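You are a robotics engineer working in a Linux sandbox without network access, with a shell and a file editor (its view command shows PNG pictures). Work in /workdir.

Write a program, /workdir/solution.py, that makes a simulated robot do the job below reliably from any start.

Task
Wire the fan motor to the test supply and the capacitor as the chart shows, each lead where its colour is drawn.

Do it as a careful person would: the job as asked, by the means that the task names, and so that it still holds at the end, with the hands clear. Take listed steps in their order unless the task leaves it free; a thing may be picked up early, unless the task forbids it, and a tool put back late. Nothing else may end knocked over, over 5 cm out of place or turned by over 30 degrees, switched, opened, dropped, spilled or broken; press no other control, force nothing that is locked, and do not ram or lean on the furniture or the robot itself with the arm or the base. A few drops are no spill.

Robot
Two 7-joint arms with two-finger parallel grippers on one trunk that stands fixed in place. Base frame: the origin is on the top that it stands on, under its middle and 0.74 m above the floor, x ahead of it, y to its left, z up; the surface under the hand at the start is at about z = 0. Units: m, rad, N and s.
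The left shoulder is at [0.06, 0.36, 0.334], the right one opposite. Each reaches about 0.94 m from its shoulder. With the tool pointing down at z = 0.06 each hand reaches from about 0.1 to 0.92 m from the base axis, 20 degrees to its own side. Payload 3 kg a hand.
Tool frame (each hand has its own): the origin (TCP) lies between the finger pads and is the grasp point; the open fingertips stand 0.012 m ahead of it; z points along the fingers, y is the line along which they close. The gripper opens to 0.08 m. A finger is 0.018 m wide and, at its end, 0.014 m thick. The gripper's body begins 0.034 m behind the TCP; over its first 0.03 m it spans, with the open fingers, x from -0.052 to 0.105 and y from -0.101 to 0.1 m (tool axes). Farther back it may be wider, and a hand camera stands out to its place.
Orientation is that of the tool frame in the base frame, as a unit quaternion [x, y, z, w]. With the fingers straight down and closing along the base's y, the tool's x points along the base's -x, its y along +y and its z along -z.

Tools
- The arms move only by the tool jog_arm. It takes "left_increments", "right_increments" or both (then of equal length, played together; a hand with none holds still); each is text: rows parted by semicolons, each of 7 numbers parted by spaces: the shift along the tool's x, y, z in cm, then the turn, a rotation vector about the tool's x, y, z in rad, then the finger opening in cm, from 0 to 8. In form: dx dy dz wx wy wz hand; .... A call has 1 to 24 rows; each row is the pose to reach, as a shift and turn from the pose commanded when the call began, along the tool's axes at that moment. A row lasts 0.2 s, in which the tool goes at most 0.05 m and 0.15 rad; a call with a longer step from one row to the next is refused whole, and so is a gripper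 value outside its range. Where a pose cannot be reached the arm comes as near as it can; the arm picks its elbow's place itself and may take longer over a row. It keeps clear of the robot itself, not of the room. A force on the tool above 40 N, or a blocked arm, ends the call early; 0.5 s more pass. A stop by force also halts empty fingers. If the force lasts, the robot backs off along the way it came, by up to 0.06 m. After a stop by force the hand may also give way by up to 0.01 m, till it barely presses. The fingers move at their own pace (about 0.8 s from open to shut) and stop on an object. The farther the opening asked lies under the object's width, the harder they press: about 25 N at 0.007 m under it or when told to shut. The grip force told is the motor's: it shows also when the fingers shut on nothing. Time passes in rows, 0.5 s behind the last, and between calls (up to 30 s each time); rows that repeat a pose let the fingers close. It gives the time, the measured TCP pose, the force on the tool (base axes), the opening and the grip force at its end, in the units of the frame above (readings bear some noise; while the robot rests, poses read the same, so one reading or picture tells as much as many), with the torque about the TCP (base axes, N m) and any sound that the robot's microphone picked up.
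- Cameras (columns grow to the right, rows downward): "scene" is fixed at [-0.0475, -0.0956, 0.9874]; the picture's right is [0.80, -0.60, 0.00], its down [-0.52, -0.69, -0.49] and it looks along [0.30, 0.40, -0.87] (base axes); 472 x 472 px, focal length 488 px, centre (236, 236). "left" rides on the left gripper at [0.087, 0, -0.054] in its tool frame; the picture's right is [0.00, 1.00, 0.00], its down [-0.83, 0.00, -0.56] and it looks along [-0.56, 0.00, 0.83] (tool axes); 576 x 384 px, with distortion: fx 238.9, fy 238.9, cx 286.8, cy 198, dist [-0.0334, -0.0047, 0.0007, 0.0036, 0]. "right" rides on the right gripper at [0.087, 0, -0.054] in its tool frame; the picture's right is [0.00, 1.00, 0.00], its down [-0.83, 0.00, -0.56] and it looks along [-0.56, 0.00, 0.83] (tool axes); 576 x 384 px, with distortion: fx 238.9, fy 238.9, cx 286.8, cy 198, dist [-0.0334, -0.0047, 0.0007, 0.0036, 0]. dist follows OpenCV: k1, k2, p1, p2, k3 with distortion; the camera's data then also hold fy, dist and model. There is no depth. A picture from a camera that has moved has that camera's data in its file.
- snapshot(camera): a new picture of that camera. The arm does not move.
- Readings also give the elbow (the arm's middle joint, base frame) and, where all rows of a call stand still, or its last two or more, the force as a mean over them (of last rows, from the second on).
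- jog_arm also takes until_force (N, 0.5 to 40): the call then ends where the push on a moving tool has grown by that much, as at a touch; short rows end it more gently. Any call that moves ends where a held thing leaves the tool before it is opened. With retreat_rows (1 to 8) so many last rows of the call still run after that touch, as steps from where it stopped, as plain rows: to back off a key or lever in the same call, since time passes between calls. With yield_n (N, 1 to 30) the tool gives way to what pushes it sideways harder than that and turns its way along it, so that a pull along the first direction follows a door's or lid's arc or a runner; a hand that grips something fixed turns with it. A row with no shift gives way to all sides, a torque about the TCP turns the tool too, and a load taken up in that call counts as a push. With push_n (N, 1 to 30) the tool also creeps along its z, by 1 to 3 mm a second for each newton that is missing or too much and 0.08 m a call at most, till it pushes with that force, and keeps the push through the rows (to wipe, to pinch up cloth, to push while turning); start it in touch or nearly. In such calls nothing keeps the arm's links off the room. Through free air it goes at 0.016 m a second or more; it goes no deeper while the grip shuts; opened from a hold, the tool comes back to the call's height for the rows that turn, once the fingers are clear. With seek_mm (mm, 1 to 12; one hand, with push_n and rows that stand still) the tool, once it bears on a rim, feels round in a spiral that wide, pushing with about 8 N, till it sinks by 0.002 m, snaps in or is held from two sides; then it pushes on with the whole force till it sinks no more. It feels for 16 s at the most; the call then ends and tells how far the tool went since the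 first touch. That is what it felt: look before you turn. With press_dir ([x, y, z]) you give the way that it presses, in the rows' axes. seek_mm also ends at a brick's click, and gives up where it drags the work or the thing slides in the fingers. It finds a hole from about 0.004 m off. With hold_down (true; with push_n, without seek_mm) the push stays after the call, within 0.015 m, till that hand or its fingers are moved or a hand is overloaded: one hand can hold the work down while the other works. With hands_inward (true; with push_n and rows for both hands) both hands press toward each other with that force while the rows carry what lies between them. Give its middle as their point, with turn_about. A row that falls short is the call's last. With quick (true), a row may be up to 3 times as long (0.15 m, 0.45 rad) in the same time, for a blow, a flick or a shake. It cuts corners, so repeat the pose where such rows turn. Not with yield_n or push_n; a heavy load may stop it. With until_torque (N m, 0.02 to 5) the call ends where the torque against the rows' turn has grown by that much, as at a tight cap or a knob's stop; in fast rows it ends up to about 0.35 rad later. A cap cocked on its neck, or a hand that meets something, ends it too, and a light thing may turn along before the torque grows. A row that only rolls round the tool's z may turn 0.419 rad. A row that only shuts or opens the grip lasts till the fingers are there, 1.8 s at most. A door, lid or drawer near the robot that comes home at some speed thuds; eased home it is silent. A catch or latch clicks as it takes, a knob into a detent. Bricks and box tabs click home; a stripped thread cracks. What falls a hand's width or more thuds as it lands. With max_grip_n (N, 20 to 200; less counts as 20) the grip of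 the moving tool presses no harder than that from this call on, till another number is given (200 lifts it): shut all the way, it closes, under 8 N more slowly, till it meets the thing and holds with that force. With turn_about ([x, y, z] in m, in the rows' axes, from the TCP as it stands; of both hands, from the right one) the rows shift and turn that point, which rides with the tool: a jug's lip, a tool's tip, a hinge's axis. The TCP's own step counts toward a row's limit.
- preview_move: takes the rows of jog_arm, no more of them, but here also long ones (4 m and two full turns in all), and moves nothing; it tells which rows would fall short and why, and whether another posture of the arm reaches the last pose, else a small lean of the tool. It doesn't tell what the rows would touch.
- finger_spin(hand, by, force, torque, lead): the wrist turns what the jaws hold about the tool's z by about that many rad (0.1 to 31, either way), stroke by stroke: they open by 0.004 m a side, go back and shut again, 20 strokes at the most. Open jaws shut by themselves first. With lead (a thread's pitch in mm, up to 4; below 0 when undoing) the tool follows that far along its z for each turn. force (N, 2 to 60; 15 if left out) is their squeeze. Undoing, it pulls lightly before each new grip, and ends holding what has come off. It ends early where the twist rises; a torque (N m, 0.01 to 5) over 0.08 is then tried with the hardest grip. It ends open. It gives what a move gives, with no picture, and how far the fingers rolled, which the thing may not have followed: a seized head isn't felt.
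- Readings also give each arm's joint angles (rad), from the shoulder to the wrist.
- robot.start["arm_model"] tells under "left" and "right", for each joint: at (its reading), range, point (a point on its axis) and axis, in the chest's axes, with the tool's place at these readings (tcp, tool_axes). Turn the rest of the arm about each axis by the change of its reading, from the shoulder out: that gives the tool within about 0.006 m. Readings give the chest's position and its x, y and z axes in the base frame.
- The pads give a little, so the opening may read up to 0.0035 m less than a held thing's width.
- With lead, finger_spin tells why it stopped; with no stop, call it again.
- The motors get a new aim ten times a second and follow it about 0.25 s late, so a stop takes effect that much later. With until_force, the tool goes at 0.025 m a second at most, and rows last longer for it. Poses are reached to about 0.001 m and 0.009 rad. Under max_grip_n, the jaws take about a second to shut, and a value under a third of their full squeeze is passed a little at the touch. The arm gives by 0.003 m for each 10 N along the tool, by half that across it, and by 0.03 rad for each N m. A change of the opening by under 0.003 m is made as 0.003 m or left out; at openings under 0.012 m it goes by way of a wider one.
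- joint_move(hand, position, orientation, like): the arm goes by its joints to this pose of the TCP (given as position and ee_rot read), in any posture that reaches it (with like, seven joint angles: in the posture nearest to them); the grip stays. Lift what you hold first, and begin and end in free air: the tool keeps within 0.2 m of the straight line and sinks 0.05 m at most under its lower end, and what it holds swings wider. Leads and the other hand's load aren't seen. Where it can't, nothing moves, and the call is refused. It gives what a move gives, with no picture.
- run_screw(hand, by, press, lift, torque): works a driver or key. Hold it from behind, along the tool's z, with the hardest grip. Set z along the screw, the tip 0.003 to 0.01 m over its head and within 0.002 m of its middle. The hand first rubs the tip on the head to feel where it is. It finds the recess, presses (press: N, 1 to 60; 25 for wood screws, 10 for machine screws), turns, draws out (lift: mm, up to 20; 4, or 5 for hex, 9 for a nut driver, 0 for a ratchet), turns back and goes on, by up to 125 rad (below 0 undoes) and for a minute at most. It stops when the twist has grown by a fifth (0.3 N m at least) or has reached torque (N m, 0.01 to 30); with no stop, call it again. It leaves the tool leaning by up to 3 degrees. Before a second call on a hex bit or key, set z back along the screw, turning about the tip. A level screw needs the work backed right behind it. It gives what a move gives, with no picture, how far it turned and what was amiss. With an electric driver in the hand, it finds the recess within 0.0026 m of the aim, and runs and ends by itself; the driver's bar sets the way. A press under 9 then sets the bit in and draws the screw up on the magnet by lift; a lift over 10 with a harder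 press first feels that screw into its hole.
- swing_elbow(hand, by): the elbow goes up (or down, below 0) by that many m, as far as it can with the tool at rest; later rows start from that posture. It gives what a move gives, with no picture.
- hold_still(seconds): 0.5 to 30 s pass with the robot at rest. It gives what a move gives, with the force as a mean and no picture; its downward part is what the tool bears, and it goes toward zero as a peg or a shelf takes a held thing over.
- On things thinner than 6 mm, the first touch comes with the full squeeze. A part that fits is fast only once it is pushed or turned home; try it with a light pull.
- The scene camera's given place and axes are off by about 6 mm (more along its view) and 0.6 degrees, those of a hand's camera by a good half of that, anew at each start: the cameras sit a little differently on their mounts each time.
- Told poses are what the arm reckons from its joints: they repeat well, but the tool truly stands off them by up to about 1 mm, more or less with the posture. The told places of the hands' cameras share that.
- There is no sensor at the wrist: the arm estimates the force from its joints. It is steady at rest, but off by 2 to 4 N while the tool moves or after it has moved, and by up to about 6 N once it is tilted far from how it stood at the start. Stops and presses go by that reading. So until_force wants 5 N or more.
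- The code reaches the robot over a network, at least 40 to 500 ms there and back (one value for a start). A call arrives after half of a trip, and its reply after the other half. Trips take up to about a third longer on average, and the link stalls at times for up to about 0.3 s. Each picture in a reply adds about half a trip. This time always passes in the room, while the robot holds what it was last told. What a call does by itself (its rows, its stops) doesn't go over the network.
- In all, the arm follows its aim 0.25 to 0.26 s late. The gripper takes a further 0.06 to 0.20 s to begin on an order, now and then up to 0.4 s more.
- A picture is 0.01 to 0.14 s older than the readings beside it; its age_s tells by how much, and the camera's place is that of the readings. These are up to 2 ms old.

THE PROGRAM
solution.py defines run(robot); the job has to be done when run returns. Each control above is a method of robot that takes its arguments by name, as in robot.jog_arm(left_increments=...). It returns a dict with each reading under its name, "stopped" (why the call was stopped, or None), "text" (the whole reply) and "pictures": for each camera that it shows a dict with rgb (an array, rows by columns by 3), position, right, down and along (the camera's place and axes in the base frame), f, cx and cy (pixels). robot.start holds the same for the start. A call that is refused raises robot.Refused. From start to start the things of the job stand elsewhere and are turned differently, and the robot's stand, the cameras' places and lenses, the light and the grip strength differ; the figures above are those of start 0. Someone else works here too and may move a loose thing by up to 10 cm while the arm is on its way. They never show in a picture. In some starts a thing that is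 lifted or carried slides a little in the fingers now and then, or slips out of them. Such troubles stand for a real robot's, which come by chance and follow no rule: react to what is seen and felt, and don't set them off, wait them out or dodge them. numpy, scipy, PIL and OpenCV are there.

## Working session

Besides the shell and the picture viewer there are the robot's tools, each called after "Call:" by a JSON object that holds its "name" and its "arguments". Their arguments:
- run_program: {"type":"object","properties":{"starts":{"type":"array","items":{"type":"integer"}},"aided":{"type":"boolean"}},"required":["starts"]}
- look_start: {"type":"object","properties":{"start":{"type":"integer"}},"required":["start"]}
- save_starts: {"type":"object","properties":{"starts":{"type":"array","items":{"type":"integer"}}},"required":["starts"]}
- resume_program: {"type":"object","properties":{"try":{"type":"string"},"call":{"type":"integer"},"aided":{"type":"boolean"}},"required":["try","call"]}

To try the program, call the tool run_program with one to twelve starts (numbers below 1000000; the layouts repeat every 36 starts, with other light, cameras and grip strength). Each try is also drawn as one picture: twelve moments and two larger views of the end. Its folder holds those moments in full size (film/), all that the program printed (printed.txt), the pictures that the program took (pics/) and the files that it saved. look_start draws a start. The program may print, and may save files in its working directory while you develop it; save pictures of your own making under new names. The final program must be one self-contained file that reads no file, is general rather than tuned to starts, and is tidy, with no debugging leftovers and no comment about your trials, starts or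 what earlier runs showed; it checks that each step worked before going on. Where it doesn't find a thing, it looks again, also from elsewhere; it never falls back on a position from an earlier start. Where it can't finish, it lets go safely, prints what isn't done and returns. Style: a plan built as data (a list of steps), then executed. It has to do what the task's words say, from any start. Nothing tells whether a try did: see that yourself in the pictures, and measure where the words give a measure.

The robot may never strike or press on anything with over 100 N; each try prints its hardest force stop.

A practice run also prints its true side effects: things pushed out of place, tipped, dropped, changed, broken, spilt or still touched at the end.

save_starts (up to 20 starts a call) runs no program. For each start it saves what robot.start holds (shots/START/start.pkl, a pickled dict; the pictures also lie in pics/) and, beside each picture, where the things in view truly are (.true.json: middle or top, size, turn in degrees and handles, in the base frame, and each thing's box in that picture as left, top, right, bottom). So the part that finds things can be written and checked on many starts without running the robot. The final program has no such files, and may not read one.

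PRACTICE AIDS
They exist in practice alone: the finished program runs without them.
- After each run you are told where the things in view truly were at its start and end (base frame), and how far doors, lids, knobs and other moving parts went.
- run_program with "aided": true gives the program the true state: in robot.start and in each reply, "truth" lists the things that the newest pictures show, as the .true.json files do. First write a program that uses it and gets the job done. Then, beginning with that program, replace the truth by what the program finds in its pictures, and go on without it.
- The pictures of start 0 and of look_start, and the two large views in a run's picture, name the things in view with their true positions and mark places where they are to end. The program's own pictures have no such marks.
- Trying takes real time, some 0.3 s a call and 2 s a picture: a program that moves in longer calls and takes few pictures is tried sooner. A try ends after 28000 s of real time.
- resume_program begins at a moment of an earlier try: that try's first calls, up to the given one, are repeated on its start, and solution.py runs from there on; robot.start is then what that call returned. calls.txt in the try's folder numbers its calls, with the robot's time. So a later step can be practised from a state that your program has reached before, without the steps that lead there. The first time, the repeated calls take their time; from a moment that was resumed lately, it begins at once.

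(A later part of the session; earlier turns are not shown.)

```bash
cd /workdir && cat src/plan.py
```

```text
# ---------------------------------------------------------------- planning

# A way to hold a lead: with the camera over the cable (flip 0) or over the pin (flip 1), the fingers leaning toward the
# pin by pitch, so far back from the plug's front, their tips reaching so far below its axis. A hold on the cable has a
# site: its spot (x, y, yaw) in the plug's frame.
Hold = namedtuple("Hold", "flip pitch back dip site", defaults=[None])
# A way to take or set a plug: the tool's poses on the way in, the fingers' opening, postures for the first pose, their
# costs, and the frames that the plug is to pass before.
Way = namedtuple("Way", "hand hold plug poses opening postures costs via", defaults=[()])
# A way to take a plug, a way to set it, and the postures from above the plug to before its goal.
Route = namedtuple("Route", "take put path cost")

PLUG_HOLDS = [Hold(flip, np.radians(pitch), back, 0.004)
              for flip, pitches in ((0, (0, 5, 10, 18, 25, 31)), (1, (0, 6, 12, 20, 35)))
              for pitch in pitches for back in (0.012, 0.016, 0.02, 0.024)]
MOVE_HOLDS = [Hold(flip, np.radians(pitch), back, 0.004)
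              for flip, pitches in ((0, (-40, -20, 0, 20)), (1, (-15, 0, 20, 40))) for pitch in pitches for back in (0.012, 0.022)]
CABLE_HOLDS = [Hold(flip, np.radians(pitch), 0.0, 0.0058) for flip in (0, 1) for pitch in (0, 15, -15)]
SKEWS = (0.0, -0.55, 0.55)
WIDE, OPEN, AJAR = 0.034, 0.026, 0.02
HOVER, LOW, HANGING = 0.06, 0.035, 0.43
# What a plug passes on its way to a socket: x and y from that socket's panel, height, and yaw in degrees.
# A lead's first plug is lifted till the lead hangs free; it comes down to the motor so that the lead is laid out behind it.
FROM_RIGHT = ((-0.045, -0.52, HANGING, 90), (-0.045, -0.45, 0.33, 90), (-0.04, -0.35, 0.19, 75), (-0.025, -0.27, 0.1, 15),
              (-0.025, -0.19, 0.08, 0))
FROM_LEFT = ((-0.04, 0.37, HANGING, -60), (-0.025, 0.16, 0.11, 0))
# The second plug first feeds the slack in between the capacitor and the motor, where it is off the left arm's foot.
FEEDING = ((-0.12, -0.055, 0.035, 260), (-0.09, 0, 0.06, 270), (-0.05, 0.03, 0.07, 315))
TO_SUPPLY = ((-0.03, 0.09, 0.08, 0),)
# Beside which panel a lead is put aside: where it is lifted to, and where its plug is laid.
ASIDE = {CAPACITOR: ((0.09, -0.25, HANGING, 60), (0.22, -0.11, HALF, 60)), SUPPLY: ((0.09, 0.22, HANGING, -60), (0.23, 0.14, HALF, -60))}
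LANES = grid(np.arange(-0.08, 0.6, 0.02), np.arange(-0.14, 1.0, 0.02), [0.0])
STAGES = grid(np.arange(0.02, 0.45, 0.025), np.arange(-0.04, 0.92, 0.025), np.arange(-4, 5) * PI / 6)
STAGE_OUTLINE = np.array([(PIN, 0), (-BODY / 2, 0), (-BODY - BOOT, 0), (-0.08, 0)])


def grasp(frame, hold):
    """The tool's pose that holds a plug."""
    origin, axes = frame
    if hold.site:
        origin, axes = origin + axes @ [*hold.site[:2], 0], axes @ turn(2, hold.site[2])
    rise = 0.012 * np.cos(hold.pitch) + 0.009 * abs(np.sin(hold.pitch)) - hold.dip
    return (origin + axes @ [-hold.back - rise * np.tan(hold.pitch), 0, rise],
            axes @ turn(1, -hold.pitch) @ DOWN @ turn(2, PI * hold.flip))


def held_frame(pose, hold):
    """The frame of a plug that the tool holds."""
    position, axes = grasp((np.zeros(3), np.eye(3)), hold)
    return pose[0] - pose[1] @ axes.T @ position, pose[1] @ axes.T


def tightness(own, room):
    """A cost for small gaps between the tool and the robot or the room."""
    return 2 * np.exp(-own.clip(0) / 0.008) + 2 * np.exp(-room.clip(0) / 0.004) + BARRED * ((own < 0) | (room < 0.0005))


class Planner:
    """Finds routes for the plugs. It shuns the tool's poses at which something has gone wrong."""

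    def __init__(self, body, bench):
        self.body, self.bench = body, bench
        self.failures = []
        self.lanes = None

    def doubt(self, pose):
        return sum(8 * np.exp(-(norm(pose[0] - position) / 0.025) ** 2 - (angle_between(pose[1], axes) / 0.3) ** 2)
                   for position, axes in self.failures)

    def way(self, hand, hold, plug, poses, opening, cost):
        body = self.body
        with body.alone(hand):
            q = body.postures(hand, poses[0])
            if not len(q):
                return []
            paths, lost = body.track(hand, q, [between(a, b, share) for a, b in zip(poses, poses[1:]) for share in (0, 0.5, 1)])
            costs = body.strain(hand, paths.reshape(-1, 7)).reshape(len(q), -1).max(1) + BARRED * lost
        costs += cost + (hand == "right") + self.doubt(poses[-1])
        return [Way(hand, hold, plug, poses, opening, q[costs < BARRED], costs[costs < BARRED])] if costs.min() < BARRED else []

    def station(self, panel, x, y, z, yaw):
        return np.r_[self.bench.panels[panel] + (x, y), z], turn(2, np.radians(yaw))

    def approach(self, socket):
        """The frames that a plug is to pass on its way to a socket."""
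        panel, partner = PANEL_OF[socket], self.bench.partner(socket)
        stations = {SUPPLY: TO_SUPPLY, CAPACITOR: FEEDING, MOTOR: FROM_LEFT if PANEL_OF[partner] == SUPPLY else FROM_RIGHT}[panel]
        if panel == MOTOR and partner in self.bench.seated:
            stations = stations[-1:]
        return [self.station(panel, *station) for station in stations]

    def ways_to_socket(self, socket):
        """The best ways to push a plug into a socket, a few for each kind of hold."""
        self.bench.set_clutter()
        options = [(hold, roll, gap) for hold in PLUG_HOLDS for roll in np.radians(np.arange(-40, 41, 10)) for gap in (0.004, 0.011)]
        paths = []
        for hold, roll, gap in options:
            home = grasp((self.bench.mouth(socket), turn(0, roll)), hold)
            before = shifted(home, -(PIN + gap) * EX)
            paths.append([shifted(before, 0.035 * EZ), before, home])
        passed = [pose for gate, before, home in paths for pose in (gate, before, shifted(home, 0.002 * EX))]
        costs = tightness(*self.body.tool_clearance(passed, AJAR)).reshape(-1, 3).max(1)
        costs += [0.5 * abs(roll) + 0.8 * (gap < 0.005) + 30 * abs(hold.back - 0.016) for hold, roll, gap in options]
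        ways, tried = [], set()
        for i in np.argsort(costs)[:(costs < BARRED).sum()]:
            hold, roll, _ = options[i]
            for hand in HANDS:
                if (hand, hold[:2], roll) not in tried and sum((way.hand, way.hold[:2]) == (hand, hold[:2]) for way in ways) < 2:
                    tried.add((hand, hold[:2], roll))
                    ways += [way._replace(via=self.approach(socket)) for way in self.way(hand, hold, None, paths[i], AJAR, costs[i])]
        return ways

    def snag(self, plug, pose, opening):
        """A cost for cables that lie where the fingers come down."""
        across = pose[1][:2, 1]
        cost = 0
        for lead in self.bench.loose:
            along, aside = np.abs((lead.cable[:, :2] - pose[0][:2]) @ [[-across[1], across[0]], across]).T
            cost += 3 * ((along < 0.015) & (aside < opening / 2 + 0.016) & (aside >= 0.008 * (lead.colour == plug.colour))).any()
        return cost

    def ways_to_plug(self, plug, grips, skews=(0.0,)):
        """The ways to take a plug off the bench, or to lay it there, with the given pairs of hand and hold.
        Fingers that come down askew turn the plug as they shut."""
        ways = []
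        for (hand, hold), skew in product(grips, skews):
            pose = grasp(lying(plug.spot), hold._replace(back=0, site=(-hold.back, 0, skew)) if skew else hold)
            opening = WIDE if skew else OPEN
            starts = (shifted(pose, HOVER * EZ), withdrawn(pose, HOVER))
            own, room = self.body.tool_clearance([between(start, pose, share) for start in starts for share in (0, 0.5, 1)], opening)
            costs = tightness(own, room - 0.002).reshape(2, 3).max(1) + (0, 0.3) + 4 * abs(skew) + self.snag(plug, pose, opening)
            if costs.min() < BARRED:
                ways += self.way(hand, hold, plug, [starts[costs.argmin()], pose], opening, costs.min())
        return ways

    def ways_to_move(self, plug):
        """The ways to take a plug that is only to be laid elsewhere: by its body, or by the cable near it."""
        self.bench.set_clutter(plug)
        ways = self.ways_to_plug(plug, [(hand, hold) for hand in HANDS for hold in MOVE_HOLDS], SKEWS)
        self.bench.set_clutter()
        sites = 0
        for count, spot in list(enumerate(plug.cable))[1:-1:2]:
            site = (*(spot - plug.spot)[:2] @ turn(2, plug.spot[2])[:2, :2], spot[2] - plug.spot[2])
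            found = self.ways_to_plug(plug, [(hand, hold._replace(site=site)) for hand in HANDS for hold in CABLE_HOLDS])
            ways += [way._replace(costs=way.costs + 2.5 + 0.4 * count + 2 * abs(way.hold.pitch)) for way in found]
            sites += bool(found)
            if sites == 3:
                break
        return sorted(ways, key=lambda way: way.costs.min())

    def leeway(self, plug, hold):
        """The gaps that a carried plug must keep: to the room, to the air over the motor's panel, and the slack in its lead."""
        origin, axes = held_frame((np.zeros(3), np.eye(3)), hold)
        ends = np.array([origin + axes[:, 0] * x for x in (PIN, 0, -BODY - BOOT)])
        anchor = self.bench.anchor(plug.colour)
        wall = Box((0, -0.085, 0), (0.1, 0.085, 0.2), np.r_[self.bench.panels[MOTOR], 0])

        def spare(positions, frames):
            points = positions[:, None] + ends @ np.swapaxes(frames, 1, 2)
            slack = TETHER + 0.05 - norm(points[:, 2] - (points[:, 2] if anchor is None else anchor))
            return np.c_[np.minimum(self.body.room(points), wall.distance(points)), slack]
        return spare

    def lane(self, begin, end):
        """Points on the bench between two places that lead round the panels' front, so that a cable stays free."""
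        if self.lanes is None:
            supply, motor, capacitor = np.c_[self.bench.panels, np.zeros(3)]
            blocks = [Box((0, -0.055, -1), (1, 0.055, 1), panel) for panel in (supply, capacitor)]
            blocks += [Box((0, -0.085, -1), (1, 0.1, 1), motor), Box((-1, -0.06, -1), (0.09, 0.06, 1)),
                       Box((-1, -0.09, -1), (0.09, 0.09, 1), self.body.arms["left"].shoulder)]
            toll = 1 + 8 * np.exp(-np.min([block.distance(LANES) for block in blocks], 0) / 0.02)
            lengths = gaps(LANES, LANES)
            self.lanes = lengths * (lengths < 0.046) * (toll + toll[:, None])
        first, last = gaps(np.array([begin, end]), LANES).argmin(1)
        previous, nodes = dijkstra(self.lanes, indices=last, return_predecessors=True)[1], [first]
        while nodes[-1] != last:
            nodes.append(previous[nodes[-1]])
        points = np.vstack([begin, LANES[nodes[1:-1]], end]) * [1, 1, 0]
        points[1:-1] = (points[:-2] + 2 * points[1:-1] + points[2:]) / 4
        return points

    def carrying(self, begin, via, end, hold):
        """The tool's poses as it carries a plug from one pose to another: along a lane, and on through the given frames."""
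        first, second, *rest = [held_frame(begin, hold), *via, held_frame(end, hold)]
        points = self.lane(first[0], second[0])
        lengths = np.r_[0, np.cumsum(norm(np.diff(points, axis=0)) + 1e-6)]
        frames = [first]
        for point, share in zip(points[1:-1], lengths[1:] / lengths[-1]):
            origin, axes = between(first, second, share)
            frames.append((point + max(origin[2], LOW) * EZ, axes))
        frames += [second] + rest
        effort = np.cumsum([0] + [norm(b[0] - a[0]) / 0.03 + angle_between(a[1], b[1]) / 0.2 for a, b in zip(frames, frames[1:])])
        marks = np.interp(np.linspace(0, effort[-1], int(effort[-1]) + 3), effort, np.linspace(0, len(frames) - 1.000001, len(frames)))
        return [grasp(between(*frames[int(mark):int(mark) + 2], mark % 1), hold) for mark in marks]

    def join(self, take, put):
        """The route by a way to take a plug and a way to set it."""
        body, hand = self.body, take.hand
        self.bench.set_clutter(take.plug)
        carried = self.carrying(between(*take.poses, 0.55), put.via, between(*put.poses[:2], 0.55 if put.plug else 0.2), take.hold)
        poses = take.poses + carried + put.poses[1:] + put.poses[:1]
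        free = np.pad(np.ones(len(carried) - 2, bool), (3, len(put.poses) + 1))
        with body.alone(hand):
            path, cost = body.ease(hand, poses, free, self.leeway(take.plug, take.hold))
        path = np.vstack([path[0], path[2:2 + len(carried)]])
        print("DBG   route", take.plug.colour, take.plug.spot.round(3), hand, take.hold.flip, round(np.degrees(take.hold.pitch)), take.hold.back, take.hold.site and np.round(take.hold.site, 2), "cost", round(take.costs.min(), 1), round(put.costs.min(), 1), round(cost, 1), len(path))
        return Route(take, put, path, cost + take.costs.min() + put.costs.min() + 0.1 * body.effort(hand, path[0]))

    def route(self, takes, puts, count=10):
        """The best route by some ways to take a plug and some to set it, or None."""
        pairs = [(take, put) for take in takes for put in puts if take[:2] == put[:2]]
        costs = np.array([(take.costs[:, None] + put.costs + 0.7 * norm(take.postures[:, None] - put.postures)).min()
                          for take, put in pairs])
        best = None
        for _ in range(min(count, len(pairs))):
            take, put = pairs[costs.argmin()]
            if best and costs.min() > best.cost - 1:
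                break
            costs[costs.argmin()] = np.inf
            route = self.join(take, put)
            alike = [way.hand == take.hand and angle_between(way.poses[1][1], take.poses[1][1]) < 0.3 for way, _ in pairs]
            costs += np.multiply(alike, 0.7 if route.cost < BARRED else 2)
            if route.cost < (best.cost if best else BARRED):
                best = route
        return best

    def route_to_socket(self, plug, puts):
        self.bench.set_clutter(plug)
        return self.route(self.ways_to_plug(plug, {put[:2] for put in puts}, SKEWS), puts)

    def stages(self, plug, puts):
        """Open spots to which a plug can be moved and from which it can be taken to its socket, the nearest first."""
        body, bench = self.body, self.bench
        bench.set_clutter(plug)
        facing = np.arctan2(*puts[0].via[0][1][1::-1, 0])
        spots, anchor = STAGES + [0, 0, facing], bench.anchor(plug.colour)
        outline = place(spots, STAGE_OUTLINE)
        strewn = np.vstack([np.zeros((1, 3))] + [np.vstack([lead.cable, middle_of(lead.spot)]) for lead in bench.loose
                                                 if lead.colour != plug.colour])
        free = np.min([body.room(outline, -1.0).min(1), gaps(outline[..., :2], strewn[:, :2])[:, :3].min((1, 2)),
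                       norm(outline - body.arms["left"].shoulder * [1, 1, 0]).min(1) - 0.12, outline[..., 0].min(1) + 0.03], 0)
        shift, spin = norm(spots[:, :2] - plug.spot[:2]), np.abs(STAGES[:, 2] - wrap(plug.spot[2] - facing))
        costs = 12 * shift + (0.8 if anchor is None else 2) * spin + 0.3 * np.abs(STAGES[:, 2]) + 5 * np.exp(-free.clip(0) / 0.025)
        costs += 0.5 * len(self.failures) * body.random.random(len(spots)) + BARRED * ((shift < 0.03) | (spin > 3))
        if anchor is not None:
            costs += BARRED * (np.abs(norm(outline[:, 2] - anchor) - 0.2) > TETHER - 0.2)
        tried, holds = [], {put.hold for put in puts}
        for spot in spots[np.argsort(costs)[:min((costs < BARRED).sum(), 1500)]]:
            if any(norm(spot[:2] - old[:2]) < 0.06 and abs(wrap(spot[2] - old[2])) < 0.6 for old in tried):
                continue
            bench.set_clutter(plug)
            own, room = body.tool_clearance([grasp(lying(spot), hold) for hold in holds], 2 * OPEN)
            if np.minimum(own - 0.02, room - 0.01).max() > 0:
                tried.append(spot)
                yield plug._replace(spot=spot, cable=plug.cable[:0])

    def route_to_stage(self, plug, puts):
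        """A route that lays a plug where it can be taken for one of the ways to its socket."""
        takes = self.ways_to_move(plug)[:14]
        for stage in islice(self.stages(plug, puts), 12 if takes else 0):
            lays = self.ways_to_plug(stage, {take[:2] for take in takes})
            if lays and self.route(self.ways_to_plug(stage, {put[:2] for put in puts}), puts, 2):
                route = self.route(takes, lays, 3)
                if route:
                    return route
        return None

    def route_aside(self, plug, panel):
        """A route that takes a whole lead out of the way."""
        takes = self.ways_to_move(plug)[:20]
        lifted, (x, y, _, yaw) = ASIDE[panel]
        spot = np.r_[self.bench.panels[panel] + (x, y), np.radians(yaw)]
        lays = self.ways_to_plug(plug._replace(spot=spot, cable=plug.cable[:0]), {take[:2] for take in takes})
        return self.route(takes, [lay._replace(via=[self.station(panel, *lifted)]) for lay in lays])
```

```bash
cd /workdir && cat src/task.py
```

```text
# ---------------------------------------------------------------- the job

Step = namedtuple("Step", "action socket")
TRIES = 8
STILL = np.zeros((8, 3))
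PATIENCE = 3000  # seconds after which nothing new is begun


class Job:
    def __init__(self, robot):
        self.body = Body(robot)
        self.bench = Bench(self.body)
        self.planner = Planner(self.body, self.bench)
        self.held, self.leading = None, False
        self.offset = np.zeros(3)

    def aim(self, way):
        """Looks at what is to be taken from close by; gives the pose that takes it."""
        bench, hold, (colour, spot, _, _) = self.bench, way.hold, way.plug
        view = bench.picture(way.hand)
        bench.note(way.hand, view)
        if hold.site:
            expected = np.r_[place(spot, np.array([hold.site]))[0, :2], spot[2] + hold.site[2]]
            found, sure = fit_cable(view, colour_maps(view)[colour], expected)
        else:
            expected = spot
            found, sure = fit_plug(view, colour_maps(view), colour, middle_of(spot)[:2], spot[2] + np.arange(-3, 4) * 0.12, 0.014)
            bench.set_clutter(min(bench.plugs(colour), key=lambda seen: norm(seen.spot[:2] - found[:2]), default=None))
        print("DBG aim", ((found - expected) * [1000, 1000, 57]).round(1), round(sure, 2))
        if sure < 0.45:
            bench.loose = [plug for plug in bench.loose if plug is not way.plug]
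            raise Trouble(f"the {colour} lead is not where it was")
        (position, axes), spin = way.poses[1], turn(2, found[2] - expected[2])
        return lying(found)[0] + spin @ (position - lying(expected)[0]), spin @ axes

    def take(self, route):
        """Takes a plug or its cable off the bench."""
        body, bench, way = self.body, self.bench, route.take
        hand, colour = way.hand, way.plug.colour
        bench.set_clutter()
        body.go(hand, route.path[0])
        body.grip(hand, way.opening)
        pose = self.aim(way)
        above = shifted(pose, 0.35 * (way.poses[0][0] - way.poses[1][0]))
        own, room = body.tool_clearance([above, pose], way.opening)
        if min(own.min(), room.min()) < -0.002:
            raise Trouble(f"there is no room to take the {colour} lead")
        bench.taken += 1
        if body.glide(hand, above):
            body.glide(hand, pose, step=0.005, until_force=12)
        self.offset = (body.pose(hand)[0] - pose[0]) @ pose[1]
        if norm(self.offset) > 0.0045:
            print("DBG down", (self.offset * 1000).round(1), body.state[hand + "_ft_force"], body.state["stopped"])
            body.glide(hand, way.poses[0], until_force=30)
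            raise Trouble(f"the fingers did not get down to the {colour} lead")
        body.grip(hand, 0)
        self.held = route
        DEBUG(self, "grip")
        self.check_grip()

    def holding(self):
        way = self.held.take
        width = self.body.width(way.hand)
        return 0.001 < width < 0.007 if way.hold.site else 0.0105 < width < 0.0185

    def check_grip(self):
        if not self.holding():
            print("DBG width", self.body.width(self.held.take.hand))
            raise Trouble(f"the fingers do not hold the {self.held.take.plug.colour} lead")

    def carry(self, path):
        self.body.sweep(self.held.take.hand, path, 18)
        self.check_grip()

    def release(self, away):
        hand = self.held.take.hand
        self.body.grip(hand, AJAR)
        self.held = None
        self.body.glide(hand, away, until_force=25)

    def lay(self, way):
        """Lays what is held on the bench, and looks how it came to lie."""
        bench, plug = self.bench, self.held.take.plug
        if self.body.glide(way.hand, between(*way.poses, 0.7)):
            self.body.glide(way.hand, between(*way.poses, 0.98), step=0.005, until_force=10)
        bench.moved[plug.colour] = way.plug.spot, self.leading
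        bench.loose = [known for known in bench.loose if known is not plug] + [way.plug]
        self.release(way.poses[0])
        bench.note(way.hand, bench.picture(way.hand))

    def press(self, shifts, force, **options):
        """Pushes a plug that has not yet snapped in, while the hand makes small shifts."""
        body, hand = self.body, self.held.take.hand
        pose = body.pose(hand)
        if not body.snapped:
            body.jog(hand, [shifted(pose, shift) for shift in shifts], push_n=force, press_dir=(EX @ pose[1]).tolist(), **options)
            DEBUG(self, f"press{force}")

    def shove(self, hand, step, force):
        """Adds to a full push for a moment; a stop at the robot's force limit is no knock here."""
        body = self.body
        if not body.snapped:
            kept, body.knocks = (body.knocks, body.wary), 0
            body.glide(hand, shifted(body.pose(hand), 0.006 * EX), step=step, until_force=force)
            body.knocks, body.wary = kept
            DEBUG(self, f"pressS{force}")

    def find_hole(self, hand, before, home, up):
        """Feels for the hole with a light push, if need be a little lower and higher; tells whether the pin sank in."""
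        body = self.body
        for rise in (0, -0.006, 0.005):
            starts = [shifted(before, rise * up - back * EX) for back in (0, 0.004, -0.002)]
            if any(body.glide(hand, start, step=0.005, until_force=14) for start in starts):
                DEBUG(self, "before")
                self.press(STILL[:3], 12, seek_mm=4)
                if body.snapped or "sank" in (body.state["stopped"] or ""):
                    return (body.pose(hand)[0] - home[0])[0] < 0.004
                body.glide(hand, shifted(body.pose(hand), -0.004 * EX), until_force=30)
        return False

    def lever(self, hand, home, up):
        """A plug that sits askew in the fingers jams in the hole's mouth; it is levered straight till it slides on."""
        body = self.body
        jammed = body.pose(hand)[0]
        sense = -1 if (jammed - home[0]) @ up > 0 else 1
        steps, gone = 2 + round(abs((jammed - home[0]) @ up) / 0.002), 0
        for way in [sense] * steps + [-sense] * (steps + 3):
            if -way * up @ body.state[hand + "_ft_force"] < 16:
                self.press(STILL[:6] + 0.002 * way * up, 14)
                gone += way
            if body.pose(hand)[0][0] > max(jammed[0] + 0.003, home[0][0] - 0.008):
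                return
        self.press(STILL[:6] - 0.002 * gone * up, 14)

    def push_home(self, hand, home, up):
        """Pushes till the plug snaps in: steadily, then harder, then with a slight wiggle."""
        phases = np.linspace(0, 2 * PI, 21)[1:, None]
        wiggle = 0.0012 * (np.sin(phases) * up + np.sin(2 * phases) * np.cross(up, EX))
        for short, harder in ((0.008, (0.0003, 8)), (0.002, (0.0015, 14))):
            self.press(STILL, 28)
            if (home[0] - self.body.pose(hand)[0])[0] > short:
                self.lever(hand, home, up)
            self.press(STILL, 28)
            self.shove(hand, *harder)
            self.press(wiggle, 30)

    def push_in(self, socket, way):
        """Seats the held plug and lets go of it."""
        body, hand = self.body, way.hand
        gate, before, home = (shifted(pose, pose[1] @ self.offset) for pose in way.poses)
        up, body.snapped = held_frame(home, way.hold)[1][:, 2], False
        DEBUG(self, home)
        if self.find_hole(hand, before, home, up):
            self.push_home(hand, home, up)
        if not body.snapped:
            for _ in range(2):
                body.jog(hand, [shifted(body.pose(hand), (before[0] - body.pose(hand)[0]) * EX * i / 8) for i in range(1, 9)])
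            body.glide(hand, before, gate, step=0.005, until_force=20)
            raise Trouble(f"the plug did not snap into {socket}")
        self.bench.seated.add(socket)
        body.glide(hand, shifted(body.pose(hand), -0.002 * EX))
        self.release(shifted(body.pose(hand), gate[0] - before[0] - 0.008 * EX))
        body.glide(hand, shifted(body.pose(hand), 0.05 * EZ))

    def let_go(self):
        """Lays what the hand still holds back where it came from, or else on what is under it."""
        body, (way, _, path, _) = self.body, self.held
        try:
            self.check_grip()
            passed = norm(body.arms[way.hand].pose(path)[0] - body.pose(way.hand)[0]).argmin()
            self.carry(path[max(passed, 1):0:-1])
            self.lay(way)
        except Trouble:
            pose = body.pose(way.hand)
            if self.holding():
                body.glide(way.hand, shifted(pose, (0.02 - pose[0][2]) * EZ), step=0.005, until_force=10)
            self.release(shifted(pose, max(0.075 - pose[0][2], 0) * EZ))

    def move(self, route, socket=None):
        """Takes a plug along a route; a pose at which that goes wrong is shunned from then on."""
        bench, plug = self.bench, route.take.plug
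        at_stake, self.leading = route.take, bench.leads_the_way(plug)
        try:
            self.take(route)
            at_stake = route.put
            if route.put.via:
                bench.loose = [known for known in bench.loose if known.colour != plug.colour]
                bench.moved.pop(plug.colour, None)
            self.carry(route.path[1:])
            if route.put.plug:
                self.lay(route.put)
            else:
                self.push_in(socket, route.put)
        except Trouble:
            self.planner.failures.append(at_stake.poses[-1])
            if self.held:
                self.let_go()
            raise

    def loose_plugs(self, socket):
        """The plugs that may go into a socket, the one that should first."""
        return sorted(self.bench.search(self.bench.chart[socket]), key=self.bench.leads_the_way, reverse=True)

    def put_aside(self, socket):
        """Gets this socket's lead off the strip before the panels, where another lead is to be laid out first."""
        plugs = self.loose_plugs(socket)
        face = self.bench.panels[MOTOR, 0]
        if self.bench.partner(socket) in self.bench.seated or all(plug.spot[0] > face - 0.02 and (plug.cable[:, 0] > face - 0.08).all() for plug in plugs):
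            return True
        routes = (self.planner.route_aside(plug, PANEL_OF[self.bench.partner(socket)]) for plug in plugs)
        route = next(filter(None, routes), None)
        if route:
            self.move(route)
        return True

    def plug_in(self, socket):
        """Seats a plug of the charted colour; one that lies awkwardly is first moved into the open."""
        bench, planner = self.bench, self.planner
        puts = planner.ways_to_socket(socket)
        if not puts:
            print(f"no hand can get at {socket}")
            return True
        plugs = self.loose_plugs(socket)
        fit = bench.due(plugs[0].colour) == 1 or bench.leads_the_way(plugs[0]) or len(planner.failures) > 3
        route = planner.route_to_socket(plugs[0], puts) if fit else None
        route = route or next(filter(None, (planner.route_to_stage(plug, puts) for plug in plugs)), None)
        if not route:
            bench.taken += 1
            raise Trouble(f"there is no way to take the {plugs[0].colour} lead to {socket}")
        self.move(route, socket)
        return socket in bench.seated

    def work_off(self, step):
        self.planner.failures = []
        for _ in range(TRIES):
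            if step.socket in self.bench.seated or self.body.state["time_s"] > PATIENCE:
                return
            try:
                if step.action(self, step.socket):
                    return
            except Trouble as why:
                print(why)

    def stand_clear(self):
        with suppress(Trouble, Stuck):
            if self.held:
                self.let_go()
        for hand in HANDS:
            with suppress(Trouble, Stuck):
                self.body.park(hand)


def make_plan(bench):
    """Lead by lead, the motor's end first; of two leads on one side the later one is put aside before."""
    plan = []
    for first, second in (("LINK", "START"), ("COMMON", "MAIN")):
        plan.append(Step(Job.put_aside, second))
        plan += [Step(Job.plug_in, end) for socket in (first, second) for end in (socket, bench.partner(socket))]
    return plan


def run(robot):
    job = Job(robot)
    bench = job.bench
    try:
        bench.survey()
        bench.read_chart()
        DEBUG(job, "survey")
        for _ in range(2):
            for step in make_plan(bench):
                job.work_off(step)
            bench.inspect()
            if bench.seated == set(NAMES):
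                break
    except (Trouble, Stuck) as why:
        print(why)
    job.stand_clear()
    DEBUG(job, "end")
    missing = [socket for socket in NAMES if socket not in bench.seated]
    print("Not wired: " + ", ".join(missing) if missing else "All four leads are plugged in as the chart shows.")
```

```bash
cd /workdir && cat src/bench.py src/leads.py
```

```text
# ---------------------------------------------------------------- looking round

CAMERA = np.array([0.087, 0, -0.054])
CAMERA_DROP = np.radians(56)  # how far the camera looks down when the fingers point straight down
# Where the panels and the chart may stand, until they are found.
PANEL_AREA = [Box((0.2, 0.12, 0), (0.45, 0.76, 0.135)),
              Box((0, 0.17, -0.07), (0.3, 0.71, 0), (0.36, 0, 0.14), turn(1, -np.radians(68))),
              Box((-2, 0.98, 0), (2, 2, 2)), Box((0.15, -0.9, 0), (0.9, -0.08, 0.15)), Box((0.35, -0.9, 0), (0.9, -0.05, 0.27))]
# Places from which to look for the sockets, and where to aim.
SOCKET_VIEWS = (((0.05, 0.68, 0.18), (0.25, 0.58, 0.04)), ((0.06, 0.6, 0.15), (0.25, 0.53, 0.04)),
                ((0.11, 0.13, 0.2), (0.25, 0.25, 0.04)), ((0.08, 0.16, 0.16), (0.25, 0.27, 0.04)),
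                ((0.02, 0.72, 0.14), (0.25, 0.64, 0.04)), ((0.1, 0.08, 0.15), (0.25, 0.22, 0.04)),
                ((0.03, 0.57, 0.2), (0.25, 0.5, 0.04)))
SPOTS = grid(np.arange(-0.08, 0.6, 0.025), np.arange(-0.14, 1.0, 0.025), [HALF])
TETHER = 0.31  # how far apart the boots of a lead's plugs may be taken

# A loose plug: its spot (x, y, yaw), spots along its cable, and how often a lead had been taken when it was seen.
Plug = namedtuple("Plug", "colour spot cable seen")


def camera_pose(eye, yaw, drop, roll=0.0):
    """The tool's pose that puts its camera at the eye, looking along yaw and down by drop."""
    axes = turn(2, yaw) @ turn(1, drop) @ turn(0, roll) @ turn(1, -CAMERA_DROP) @ DOWN
    return eye - axes @ CAMERA, axes


def poses_to_see(eye, target):
    """Tool poses that show the target from about the eye, the truest first."""
    outward = np.sign(eye[1] - 0.36)
    poses = []
    for shift in ((0, 0, 0), (0, 0, 0.02), (0, 0.02 * outward, 0), (0, 0.03 * outward, 0.03), (-0.03, 0.03 * outward, 0.05)):
        place_of_eye = np.add(eye, shift)
        x, y, z = unit(target - place_of_eye)
        poses += [camera_pose(place_of_eye, np.arctan2(y, x), np.arcsin(-z) + tip, roll)
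                  for tip in (0, 0.2, -0.2) for roll in (0, 0.3, -0.3)]
    return poses


def in_sight(pose, points):
    """How well a hand's camera shows points on the bench, from 0 to 1, if nothing stands between."""
    eye = pose[0] + pose[1] @ CAMERA
    ahead, side, up = ((points - eye) @ pose[1] @ DOWN @ turn(1, CAMERA_DROP)).T
    framed = (np.abs(side) < 1.05 * ahead) & (up > -0.68 * ahead) & (up < 0.25 * ahead)
    return framed * ramp(norm(points - eye), 0.5, 0.2) * ramp(unit(eye - points)[:, 2], 0.55, 0.9)


def lying(spot):
    """The frame of a plug on the bench: at the front of its body, x along the pin."""
    return np.r_[spot[:2], HALF], turn(2, spot[2])


class Bench:
    """What is known of the bench, and the ways to find out more."""

    def __init__(self, body):
        self.body = body
        self.mounts = {hand: np.zeros(6) for hand in HANDS}
        self.views = [(hand, View(body.state["pictures"][hand])) for hand in HANDS]
        self.sightings = []
        self.panels = None
        self.chart = None
        self.loose = []
        self.taken = 0
        self.moved = {}
        self.seated = set()
        self.outlooks = []
        body.furniture = PANEL_AREA

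    def mouth(self, socket):
        return socket_places(self.panels)[NAMES.index(socket)]

    def partner(self, socket):
        """The socket at the other end of the same lead."""
        return next(name for name in NAMES if name != socket and self.chart[name] == self.chart[socket])

    def anchor(self, colour):
        """The boot of the plug of this colour that is already seated, if there is one."""
        return next((self.mouth(s) - (BODY + BOOT) * EX for s in self.seated if self.chart[s] == colour), None)

    def plugs(self, colour):
        return [plug for plug in self.loose if plug.colour == colour]

    def due(self, colour):
        """How many plugs of a colour must still lie loose."""
        return 2 - sum(self.chart[socket] == colour for socket in self.seated)

    def leads_the_way(self, plug):
        """Whether this is the plug for the motor: the one from which its lead curled to the left before it was moved."""
        mates = [mate.spot for mate in self.plugs(plug.colour) if mate is not plug]
        if plug.colour not in self.moved:
            return (np.reshape(mates or plug.cable, (-1, 3)) - plug.spot).sum(0) @ heading(plug.spot[2] + PI / 2) > 0
        spot, leading = self.moved[plug.colour]
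        return leading == (norm((plug.spot - spot)[:2]) < min([norm((mate - spot)[:2]) for mate in mates] or [0.08]))

    def set_clutter(self, target=None):
        """Counts all plugs but the target as obstacles."""
        self.body.clutter = (
            [Box((-BODY - BOOT - 0.01, -0.008, -0.012), (0, 0.008, 0.008), self.mouth(socket)) for socket in self.seated]
            + [Box((-BODY - BOOT / 2, -HALF, -HALF), (0, HALF, HALF), *lying(plug.spot)) for plug in self.loose if plug is not target])

    def picture(self, hand):
        return View(self.body.robot.snapshot(camera=hand)["pictures"][hand], self.mounts[hand])

    def look(self, hand, poses):
        """A picture from the first of the poses that the hand can get to, or None."""
        body = self.body
        body.park(other(hand))
        own, room = body.tool_clearance(poses, body.width(hand))
        choices = (body.postures(hand, poses[i]) for i in np.flatnonzero((own > 0.014) & (room > 0.012))[:40])
        for q in islice(filter(len, choices), 4):
            try:
                body.go(hand, q[(body.effort(hand, q) + body.strain(hand, q)).argmin()])
                return self.picture(hand)
            except Trouble as why:
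                print(why)
        return None

    def survey(self):
        """Finds the sockets, and with their help how the cameras sit on the hands."""
        body, rings, pads = self.body, np.zeros((0, 3)), []
        for hand in HANDS:
            body.grip(hand, 0.03)
        body.park("right")
        pads += self.pads("right", self.picture("right"))
        for count, (eye, target) in enumerate(SOCKET_VIEWS, 1):
            view = self.look("left", poses_to_see(eye, target))
            if view is None:
                continue
            self.views.append(("left", view))
            pads += self.pads("left", view)
            rings = np.vstack([rings] + [ring[0] for ring in find_rings(view, (0.15, 0.08), (0.36, 0.8))])
            if count < 4 or len(rings) < 4:
                continue
            panels = match_panels(rings)[0]
            for _ in range(3):
                sockets = [(hand, view, *seen) for hand, view in self.views[2:] for seen in sight_sockets(view, panels)]
                panels, mounts = adjust(sockets + pads, panels)
            if np.bincount([PANEL[seen[2]] for seen in sockets], minlength=3).min() >= 3:
                self.panels, self.mounts, body.furniture = panels, mounts, furniture(panels)
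                for hand, view in self.views:
                    view.correct(mounts[hand])
                return
        raise Trouble("the sockets were not found")

    def pads(self, hand, view):
        return [(hand, view, *seen) for seen in sight_pads(view, *self.body.pose(hand), self.body.width(hand))]

    def read_chart(self):
        origin, axes = easel_frame(self.panels)
        dots = origin + 0.18 * axes[:, 0]
        for shift in ((-0.24, 0, 0.08), (-0.2, -0.05, 0.14), (-0.2, 0.05, 0.14), (-0.26, -0.08, 0.0)):
            view = self.look("left", poses_to_see(dots + shift, dots + 0.04 * EZ))
            self.chart = view and read_chart(view, self.panels)
            if self.chart:
                return
        raise Trouble("the chart could not be read")

    def hidden(self, hand, view, points):
        """Which points lie behind furniture, seated plugs or the robot."""
        body = self.body
        balls = np.vstack([body.arms[hand].balls(body.joints(hand), body.width(hand))[0], body.resting[other(hand)]])
        radii = np.tile(RADII + 0.003 * FINGER, 2)
        keep = norm(balls - view.position) > radii + 0.025
        offsets, rays = balls[keep] - view.position, unit(points - view.position)
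        along = np.clip(rays @ offsets.T, 0, norm(points - view.position)[:, None])
        behind = (norm(offsets - along[..., None] * rays[:, None]) < radii[keep]).any(1)
        seated = [Box((-BODY - BOOT, -HALF, -HALF), (0, HALF, HALF), self.mouth(socket)) for socket in self.seated]
        return behind | np.any([box.hides(view.position, points) for box in body.furniture + POLE_BASE + [POLE] + seated], 0)

    def note(self, hand, view, least=0.6):
        """Takes note of the loose plugs in a picture; tells how well it shows each spot of the bench."""
        def hidden(points):
            return self.hidden(hand, view, points) | (norm(points - view.position) > 0.5)

        def shown(points):
            return in_sight(self.body.pose(hand), points) * ~hidden(points)

        maps, loose = colour_maps(view), []
        for colour in filter(self.due, COLOURS):
            known = self.plugs(colour)
            for spot, _ in find_plugs(view, maps, colour, hidden, least)[:self.due(colour)]:
                cable = trace_cable(view, maps[colour], spot)
                for same in [plug for plug in known if norm(middle_of(plug.spot) - middle_of(spot)) < 0.02]:
                    known = [plug for plug in known if plug is not same]
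                    if same.seen == self.taken and len(same.cable) > len(cable) + 2:
                        cable = same.cable
                loose.append(Plug(colour, spot, cable, self.taken))
            known = [plug for plug in known if shown(middle_of(plug.spot)[None])[0] < 0.2]
            loose += known[:self.due(colour) - sum(plug.colour == colour for plug in loose)]
        self.loose = loose
        self.set_clutter()
        return shown(SPOTS)

    def inspect(self):
        """Looks at the sockets again; one that shows no plug of its colour is no longer counted as wired."""
        matches = {}
        for eye, target in SOCKET_VIEWS:
            near = [socket for socket in self.seated if norm(self.mouth(socket) - target) < 0.2 and matches.get(socket, 0) < 0.4]
            view = near and self.look("left", poses_to_see(eye, target))
            for socket in near if view else ():
                points = self.mouth(socket) + grid(np.linspace(-0.024, -0.006, 4), (-0.003, 0.003), [HALF + 0.001])
                values = view.sample(colour_maps(view)[self.chart[socket]], points - 0.001 * EZ)[~self.hidden("left", view, points)]
                if len(values) > 4 and np.isfinite(values).all():
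                    matches[socket] = max(matches.get(socket, 0), values.mean())
        print("DBG inspect", {k: round(float(v), 2) for k, v in matches.items()})
        self.seated -= {socket for socket, match in matches.items() if match < 0.15}

    def list_outlooks(self):
        """Poses from which the left hand can look down on the bench, with what each of them shows."""
        foot = self.body.arms["left"].shoulder * [1, 1, 0]
        screens = self.body.furniture + POLE_BASE + [POLE, Box((-0.07, -0.07, 0), (0.07, 0.07, 0.4), foot)]
        for eye in grid(np.arange(0.02, 0.5, 0.09), np.arange(0, 0.95, 0.09), (0.2, 0.3)):
            clear = ~np.any([box.hides(eye, SPOTS) for box in screens], 0)
            poses = [camera_pose(eye, yaw, drop) for yaw in np.arange(8) * PI / 4 for drop in (1.15, 1.55)]
            own, room = self.body.tool_clearance(poses, 0.03)
            self.outlooks += [(pose, in_sight(pose, SPOTS) * clear) for pose, free in zip(poses, (own > 0.03) & (room > 0.02)) if free]

    def search(self, colour):
        """The loose plugs of a colour as they lie now. Looks where they most likely are, from a new place each time."""
        def fresh():
            return [plug for plug in self.plugs(colour) if plug.seen == self.taken]

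        if not self.outlooks:
            self.list_outlooks()
        anchor = self.anchor(colour)
        ends = [self.mouth(socket) * [1, 1.5, 1] - 0.22 * EY for socket in NAMES
                if self.chart[socket] == colour and PANEL_OF[socket] != MOTOR]
        hints = np.array([plug.spot[:2] for plug in self.plugs(colour)] + [end[:2] for end in ends])
        weight = 0.03 + np.exp(-gaps(SPOTS[:, :2], hints) ** 2 / 0.02).sum(1)
        if anchor is not None:
            weight *= norm(SPOTS - anchor) < TETHER + 0.1
        outlooks = self.outlooks
        for count in range(10):
            if len(fresh()) >= (self.due(colour) if count < 2 else 1):
                break
            outlooks = sorted(outlooks, key=lambda outlook: -outlook[1] @ weight)
            view = self.look("left", [pose for pose, _ in outlooks])
            if view is None:
                break
            outlooks = [outlook for outlook in outlooks if norm(outlook[0][0] + outlook[0][1] @ CAMERA - view.position) > 0.04]
            weight = weight * (1 - 0.9 * ramp(self.note("left", view, 0.6 if count < 3 else 0.48), 0, 0.4))
        if not fresh():
            raise Trouble(f"no loose {colour} plug was found")
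        return fresh()


# ---------------------------------------------------------------- leads

COLOURS = ("red", "black", "yellow", "blue")
PIN, BODY, BOOT, HALF, CABLE = 0.018, 0.028, 0.014, 0.0065, 0.003
BENCH = np.array([[-0.1, -0.16], [0.62, 1.0]])

# The outline of a plug's body, pin along x: points (x, y), their outward normals and their weights.
OUTLINE = np.array([(-x, s * HALF, 0, s, 1) for x in np.linspace(0.003, BODY - 0.003, 6) for s in (-1, 1)]
                   + [(0, y, 1, 0, 1.5) for y in (-0.004, 0, 0.004)]
                   + [(-BODY, y, -1, 0, 1) for y in (-0.006, 0.006)])


def ramp(value, low, high):
    return np.clip((value - low) / (high - low), 0, 1)


def on_bench(points):
    return ((points[..., :2] > BENCH[0]) & (points[..., :2] < BENCH[1])).all(-1)


def tints(view):
    """Log brightness, redness and blueness of each pixel."""
    rgb = cv2.GaussianBlur(view.rgb, (0, 0), 0.6) + 4
    return np.log(np.stack([rgb.sum(-1), rgb[..., 0] / rgb[..., 1], rgb[..., 2] / rgb[..., 1]], -1))


def colour_maps(view):
    """How much each pixel looks like each lead, judged against the bench's wood; "light" is its brightness."""
    tint = tints(view)
    pixels = np.stack(np.meshgrid(np.arange(0, tint.shape[1], 6), np.arange(0, tint.shape[0], 6)), -1)
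    sparse = tint[::6, ::6]
    wood = (on_bench(view.on_plane(pixels, np.zeros(3), EZ)) & (view.rays(pixels)[..., 2] < -0.3)
            & (np.abs(sparse[..., 1] - sparse[..., 2] - 0.55) < 0.3))
    light, red, blue = np.moveaxis(tint - np.median(sparse[wood] if wood.any() else sparse[0], 0), -1, 0)
    cold = blue - red
    maps = {"red": ramp(red + np.minimum(blue, 0), 0.2, 0.7),
            "yellow": ramp((-blue - np.maximum(red, 0)) + 0.8 * ramp(light, 0.3, 0.7) * ramp(-blue - red, -0.05, 0.15), 0.25, 0.9),
            "blue": ramp(cold, 0.6, 1.2),
            "black": ramp(cold, 0.08, 0.36) * ramp(cold, 0.95, 0.7) * ramp(light, 0.6, 0.2),
            "light": light}
    return {name: image.astype(np.float32) for name, image in maps.items()}


def place(spots, points):
    """Points given in a plug's frame, for plugs that lie at spots (x, y, yaw)."""
    cos, sin = np.cos(spots[..., 2:]), np.sin(spots[..., 2:])
    x, y = spots[..., :1] + cos * points[:, 0] - sin * points[:, 1], spots[..., 1:2] + sin * points[:, 0] + cos * points[:, 1]
    return np.stack([x, y, np.full_like(x, HALF)], -1)


def outline_match(view, image, spots, blur):
    """For plugs at the spots: how well a colour ends at each point of their outlines."""
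    edge = place(spots, OUTLINE)
    normal = place(spots, OUTLINE[:, :2] + OUTLINE[:, 2:4]) - edge
    edge[..., 2] -= HALF * np.sign(np.einsum("...i,...i", normal, view.position - edge))
    return sum(view.sample(image, edge - normal * d, 0.0) - view.sample(image, edge + normal * d, 1.0)
               for d in (blur, 2 * blur)) / 2


def pin_match(view, light, image, spots):
    """How much a bright pin, not a coloured cable, stands out before plugs at the spots."""
    points = place(spots, grid((0.006, 0.009, 0.012, 0.015), (-0.0045, -0.0012, 0, 0.0012, 0.0045)))
    bright, coloured = (view.sample(values, points, 0.0).reshape(spots.shape[:-1] + (4, 5)) for values in (light, image))
    shine = np.tanh(2 * (bright[..., 1:4].mean(-1) - (bright[..., 0] + bright[..., 4]) / 2).clip(0))
    return (shine - 1.5 * ramp(coloured.mean(-1), 0.25, 0.55)).mean(-1)


def fit_plug(view, maps, colour, middle, yaws=np.arange(48) * PI / 24, reach=0.002):
    """The spot of the plug whose body lies about the middle, and how sure that is."""
    blur = max(0.001, 0.9 * norm(view.position - np.r_[middle, 0]) / view.focal[0])
    boot = np.array([(-BODY - 0.004, 0), (-BODY - 0.008, 0), (-BODY - 0.012, 0)])

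    def matches(spots, blur):
        return (outline_match(view, maps[colour], spots, blur), pin_match(view, maps["light"], maps[colour], spots),
                view.sample(maps[colour], place(spots, boot), 0.0).mean(-1))

    def best(spots, blur):
        outline, pin, tail = matches(spots, blur)
        return spots[(np.average(outline, 1, OUTLINE[:, 4]) + 0.3 * pin + 0.3 * tail).argmax()]

    x, y, yaw = grid(np.arange(-0.009, 0.01, 0.003) + BODY / 2, np.arange(-reach, reach + 0.001, 0.002), yaws).T
    spot = best(np.c_[middle + x[:, None] * np.c_[np.cos(yaw), np.sin(yaw)] + y[:, None] * np.c_[-np.sin(yaw), np.cos(yaw)], yaw],
                max(blur, 0.0015))
    for size in (1, 0.5, 0.5, 0.25, 0.12):
        spot = best(spot + grid(*[np.arange(-2, 3)] * 3) * [0.0012, 0.0012, 0.06] * size, blur)
    outline, pin, tail = matches(spot, blur)
    sides = min(outline[OUTLINE[:, 3] == side].mean() for side in (-1, 1))
    slant = (view.position - middle_of(spot)) @ heading(spot[2]) / (view.position[2] - HALF)
    spot = spot + heading(spot[2]) * (0.0012 + 0.003 * np.clip(slant, -1, 0.7))  # the shaded end face shows little colour
    return spot, 0.5 * sides + 0.25 * (outline[OUTLINE[:, 2] == 1].mean() + pin + tail) - 0.1


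def find_plugs(view, maps, colour, hidden, least=0.5):
    """The spots (x, y, yaw) of the plugs of a colour that lie on the bench, surest first."""
    x, y = np.meshgrid(np.arange(*BENCH[:, 0], 0.002), np.arange(*BENCH[:, 1], 0.002), indexing="ij")
    points = np.stack([x, y, np.full_like(x, HALF)], -1)
    image = (view.sample(maps[colour], points, 0.0) * (unit(view.position - points)[..., 2] > 0.58)).astype(np.float32)
    thick = cv2.GaussianBlur(image, (0, 0), 2) - 0.7 * cv2.GaussianBlur(image, (0, 0), 7)
    peaks = np.argwhere((thick == ndimage.maximum_filter(thick, 9)) & (thick > 0.15))
    peaks = sorted(peaks[~hidden(points[peaks[:, 0], peaks[:, 1]])], key=lambda peak: -thick[tuple(peak)])
    plugs = []
    for spot, sure in sorted((fit_plug(view, maps, colour, points[i, j, :2]) for i, j in peaks[:12]), key=lambda fit: -fit[1]):
        if sure > least and all(norm(middle_of(spot) - middle_of(known)) > 0.012 for known, _ in plugs):
            plugs.append((spot, sure))
    return plugs


def middle_of(spot):
    return place(spot, np.array([(-BODY / 2, 0)]))[0]


def cable_match(view, image, spots):
    """How well a cable shows at the spots (x, y, yaw), running along their yaw."""
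    points = place(spots, grid((-0.004, 0, 0.004), (-0.006, 0, 0.006))) - (HALF - CABLE) * EZ
    values = view.sample(image, points, 0.0).reshape(spots.shape[:-1] + (3, 3))
    return (values[..., 1] - (values[..., 0] + values[..., 2]) / 2).mean(-1)


def trace_cable(view, image, spot):
    """Spots a centimetre apart along the cable that leaves a plug's boot, as far as it shows; they point to the plug."""
    trails = np.r_[place(spot, np.array([(-BODY - BOOT, 0)]))[0, :2], spot[2]][None, None]
    scores, bends = np.zeros((1, 1)), np.linspace(-0.45, 0.45, 13)
    for _ in range(28):
        last = np.repeat(trails[:, -1], len(bends), 0)
        bend = np.tile(bends, len(trails))
        way = last[:, 2] + bend / 2
        steps = last + np.c_[-0.01 * np.cos(way), -0.01 * np.sin(way), bend]
        total = np.repeat(scores[:, -1], len(bends)) + cable_match(view, image, steps) - 0.09 - 0.6 * bend ** 2
        order = np.argsort(-total)
        kept = order[np.sort(np.unique(np.round(steps[order] / [0.0012, 0.0012, 0.1]), axis=0, return_index=True)[1])[:60]]
        trails = np.concatenate([trails[kept // len(bends)], steps[kept, None]], 1)
        scores = np.c_[scores[kept // len(bends)], total[kept]]
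    best, end = np.unravel_index(scores.argmax(), scores.shape)
    return trails[best, 1:end + 1]


def fit_cable(view, image, spot):
    """The spot on a cable that is nearest to the given one, and how sure that is."""
    side, bend = grid(np.arange(-0.02, 0.021, 0.001), np.arange(-0.5, 0.51, 0.05)).T
    spots = spot + np.c_[-side * np.sin(spot[2]), side * np.cos(spot[2]), bend]
    along = np.c_[np.cos(spots[:, 2]), np.sin(spots[:, 2]), 0 * side]
    match = np.mean([cable_match(view, image, spots + along * step) for step in (-0.012, 0, 0.012)], 0)
    best = (match - 8 * np.abs(side) - 0.1 * np.abs(bend)).argmax()
    return spots[best], 1.5 * match[best]
```

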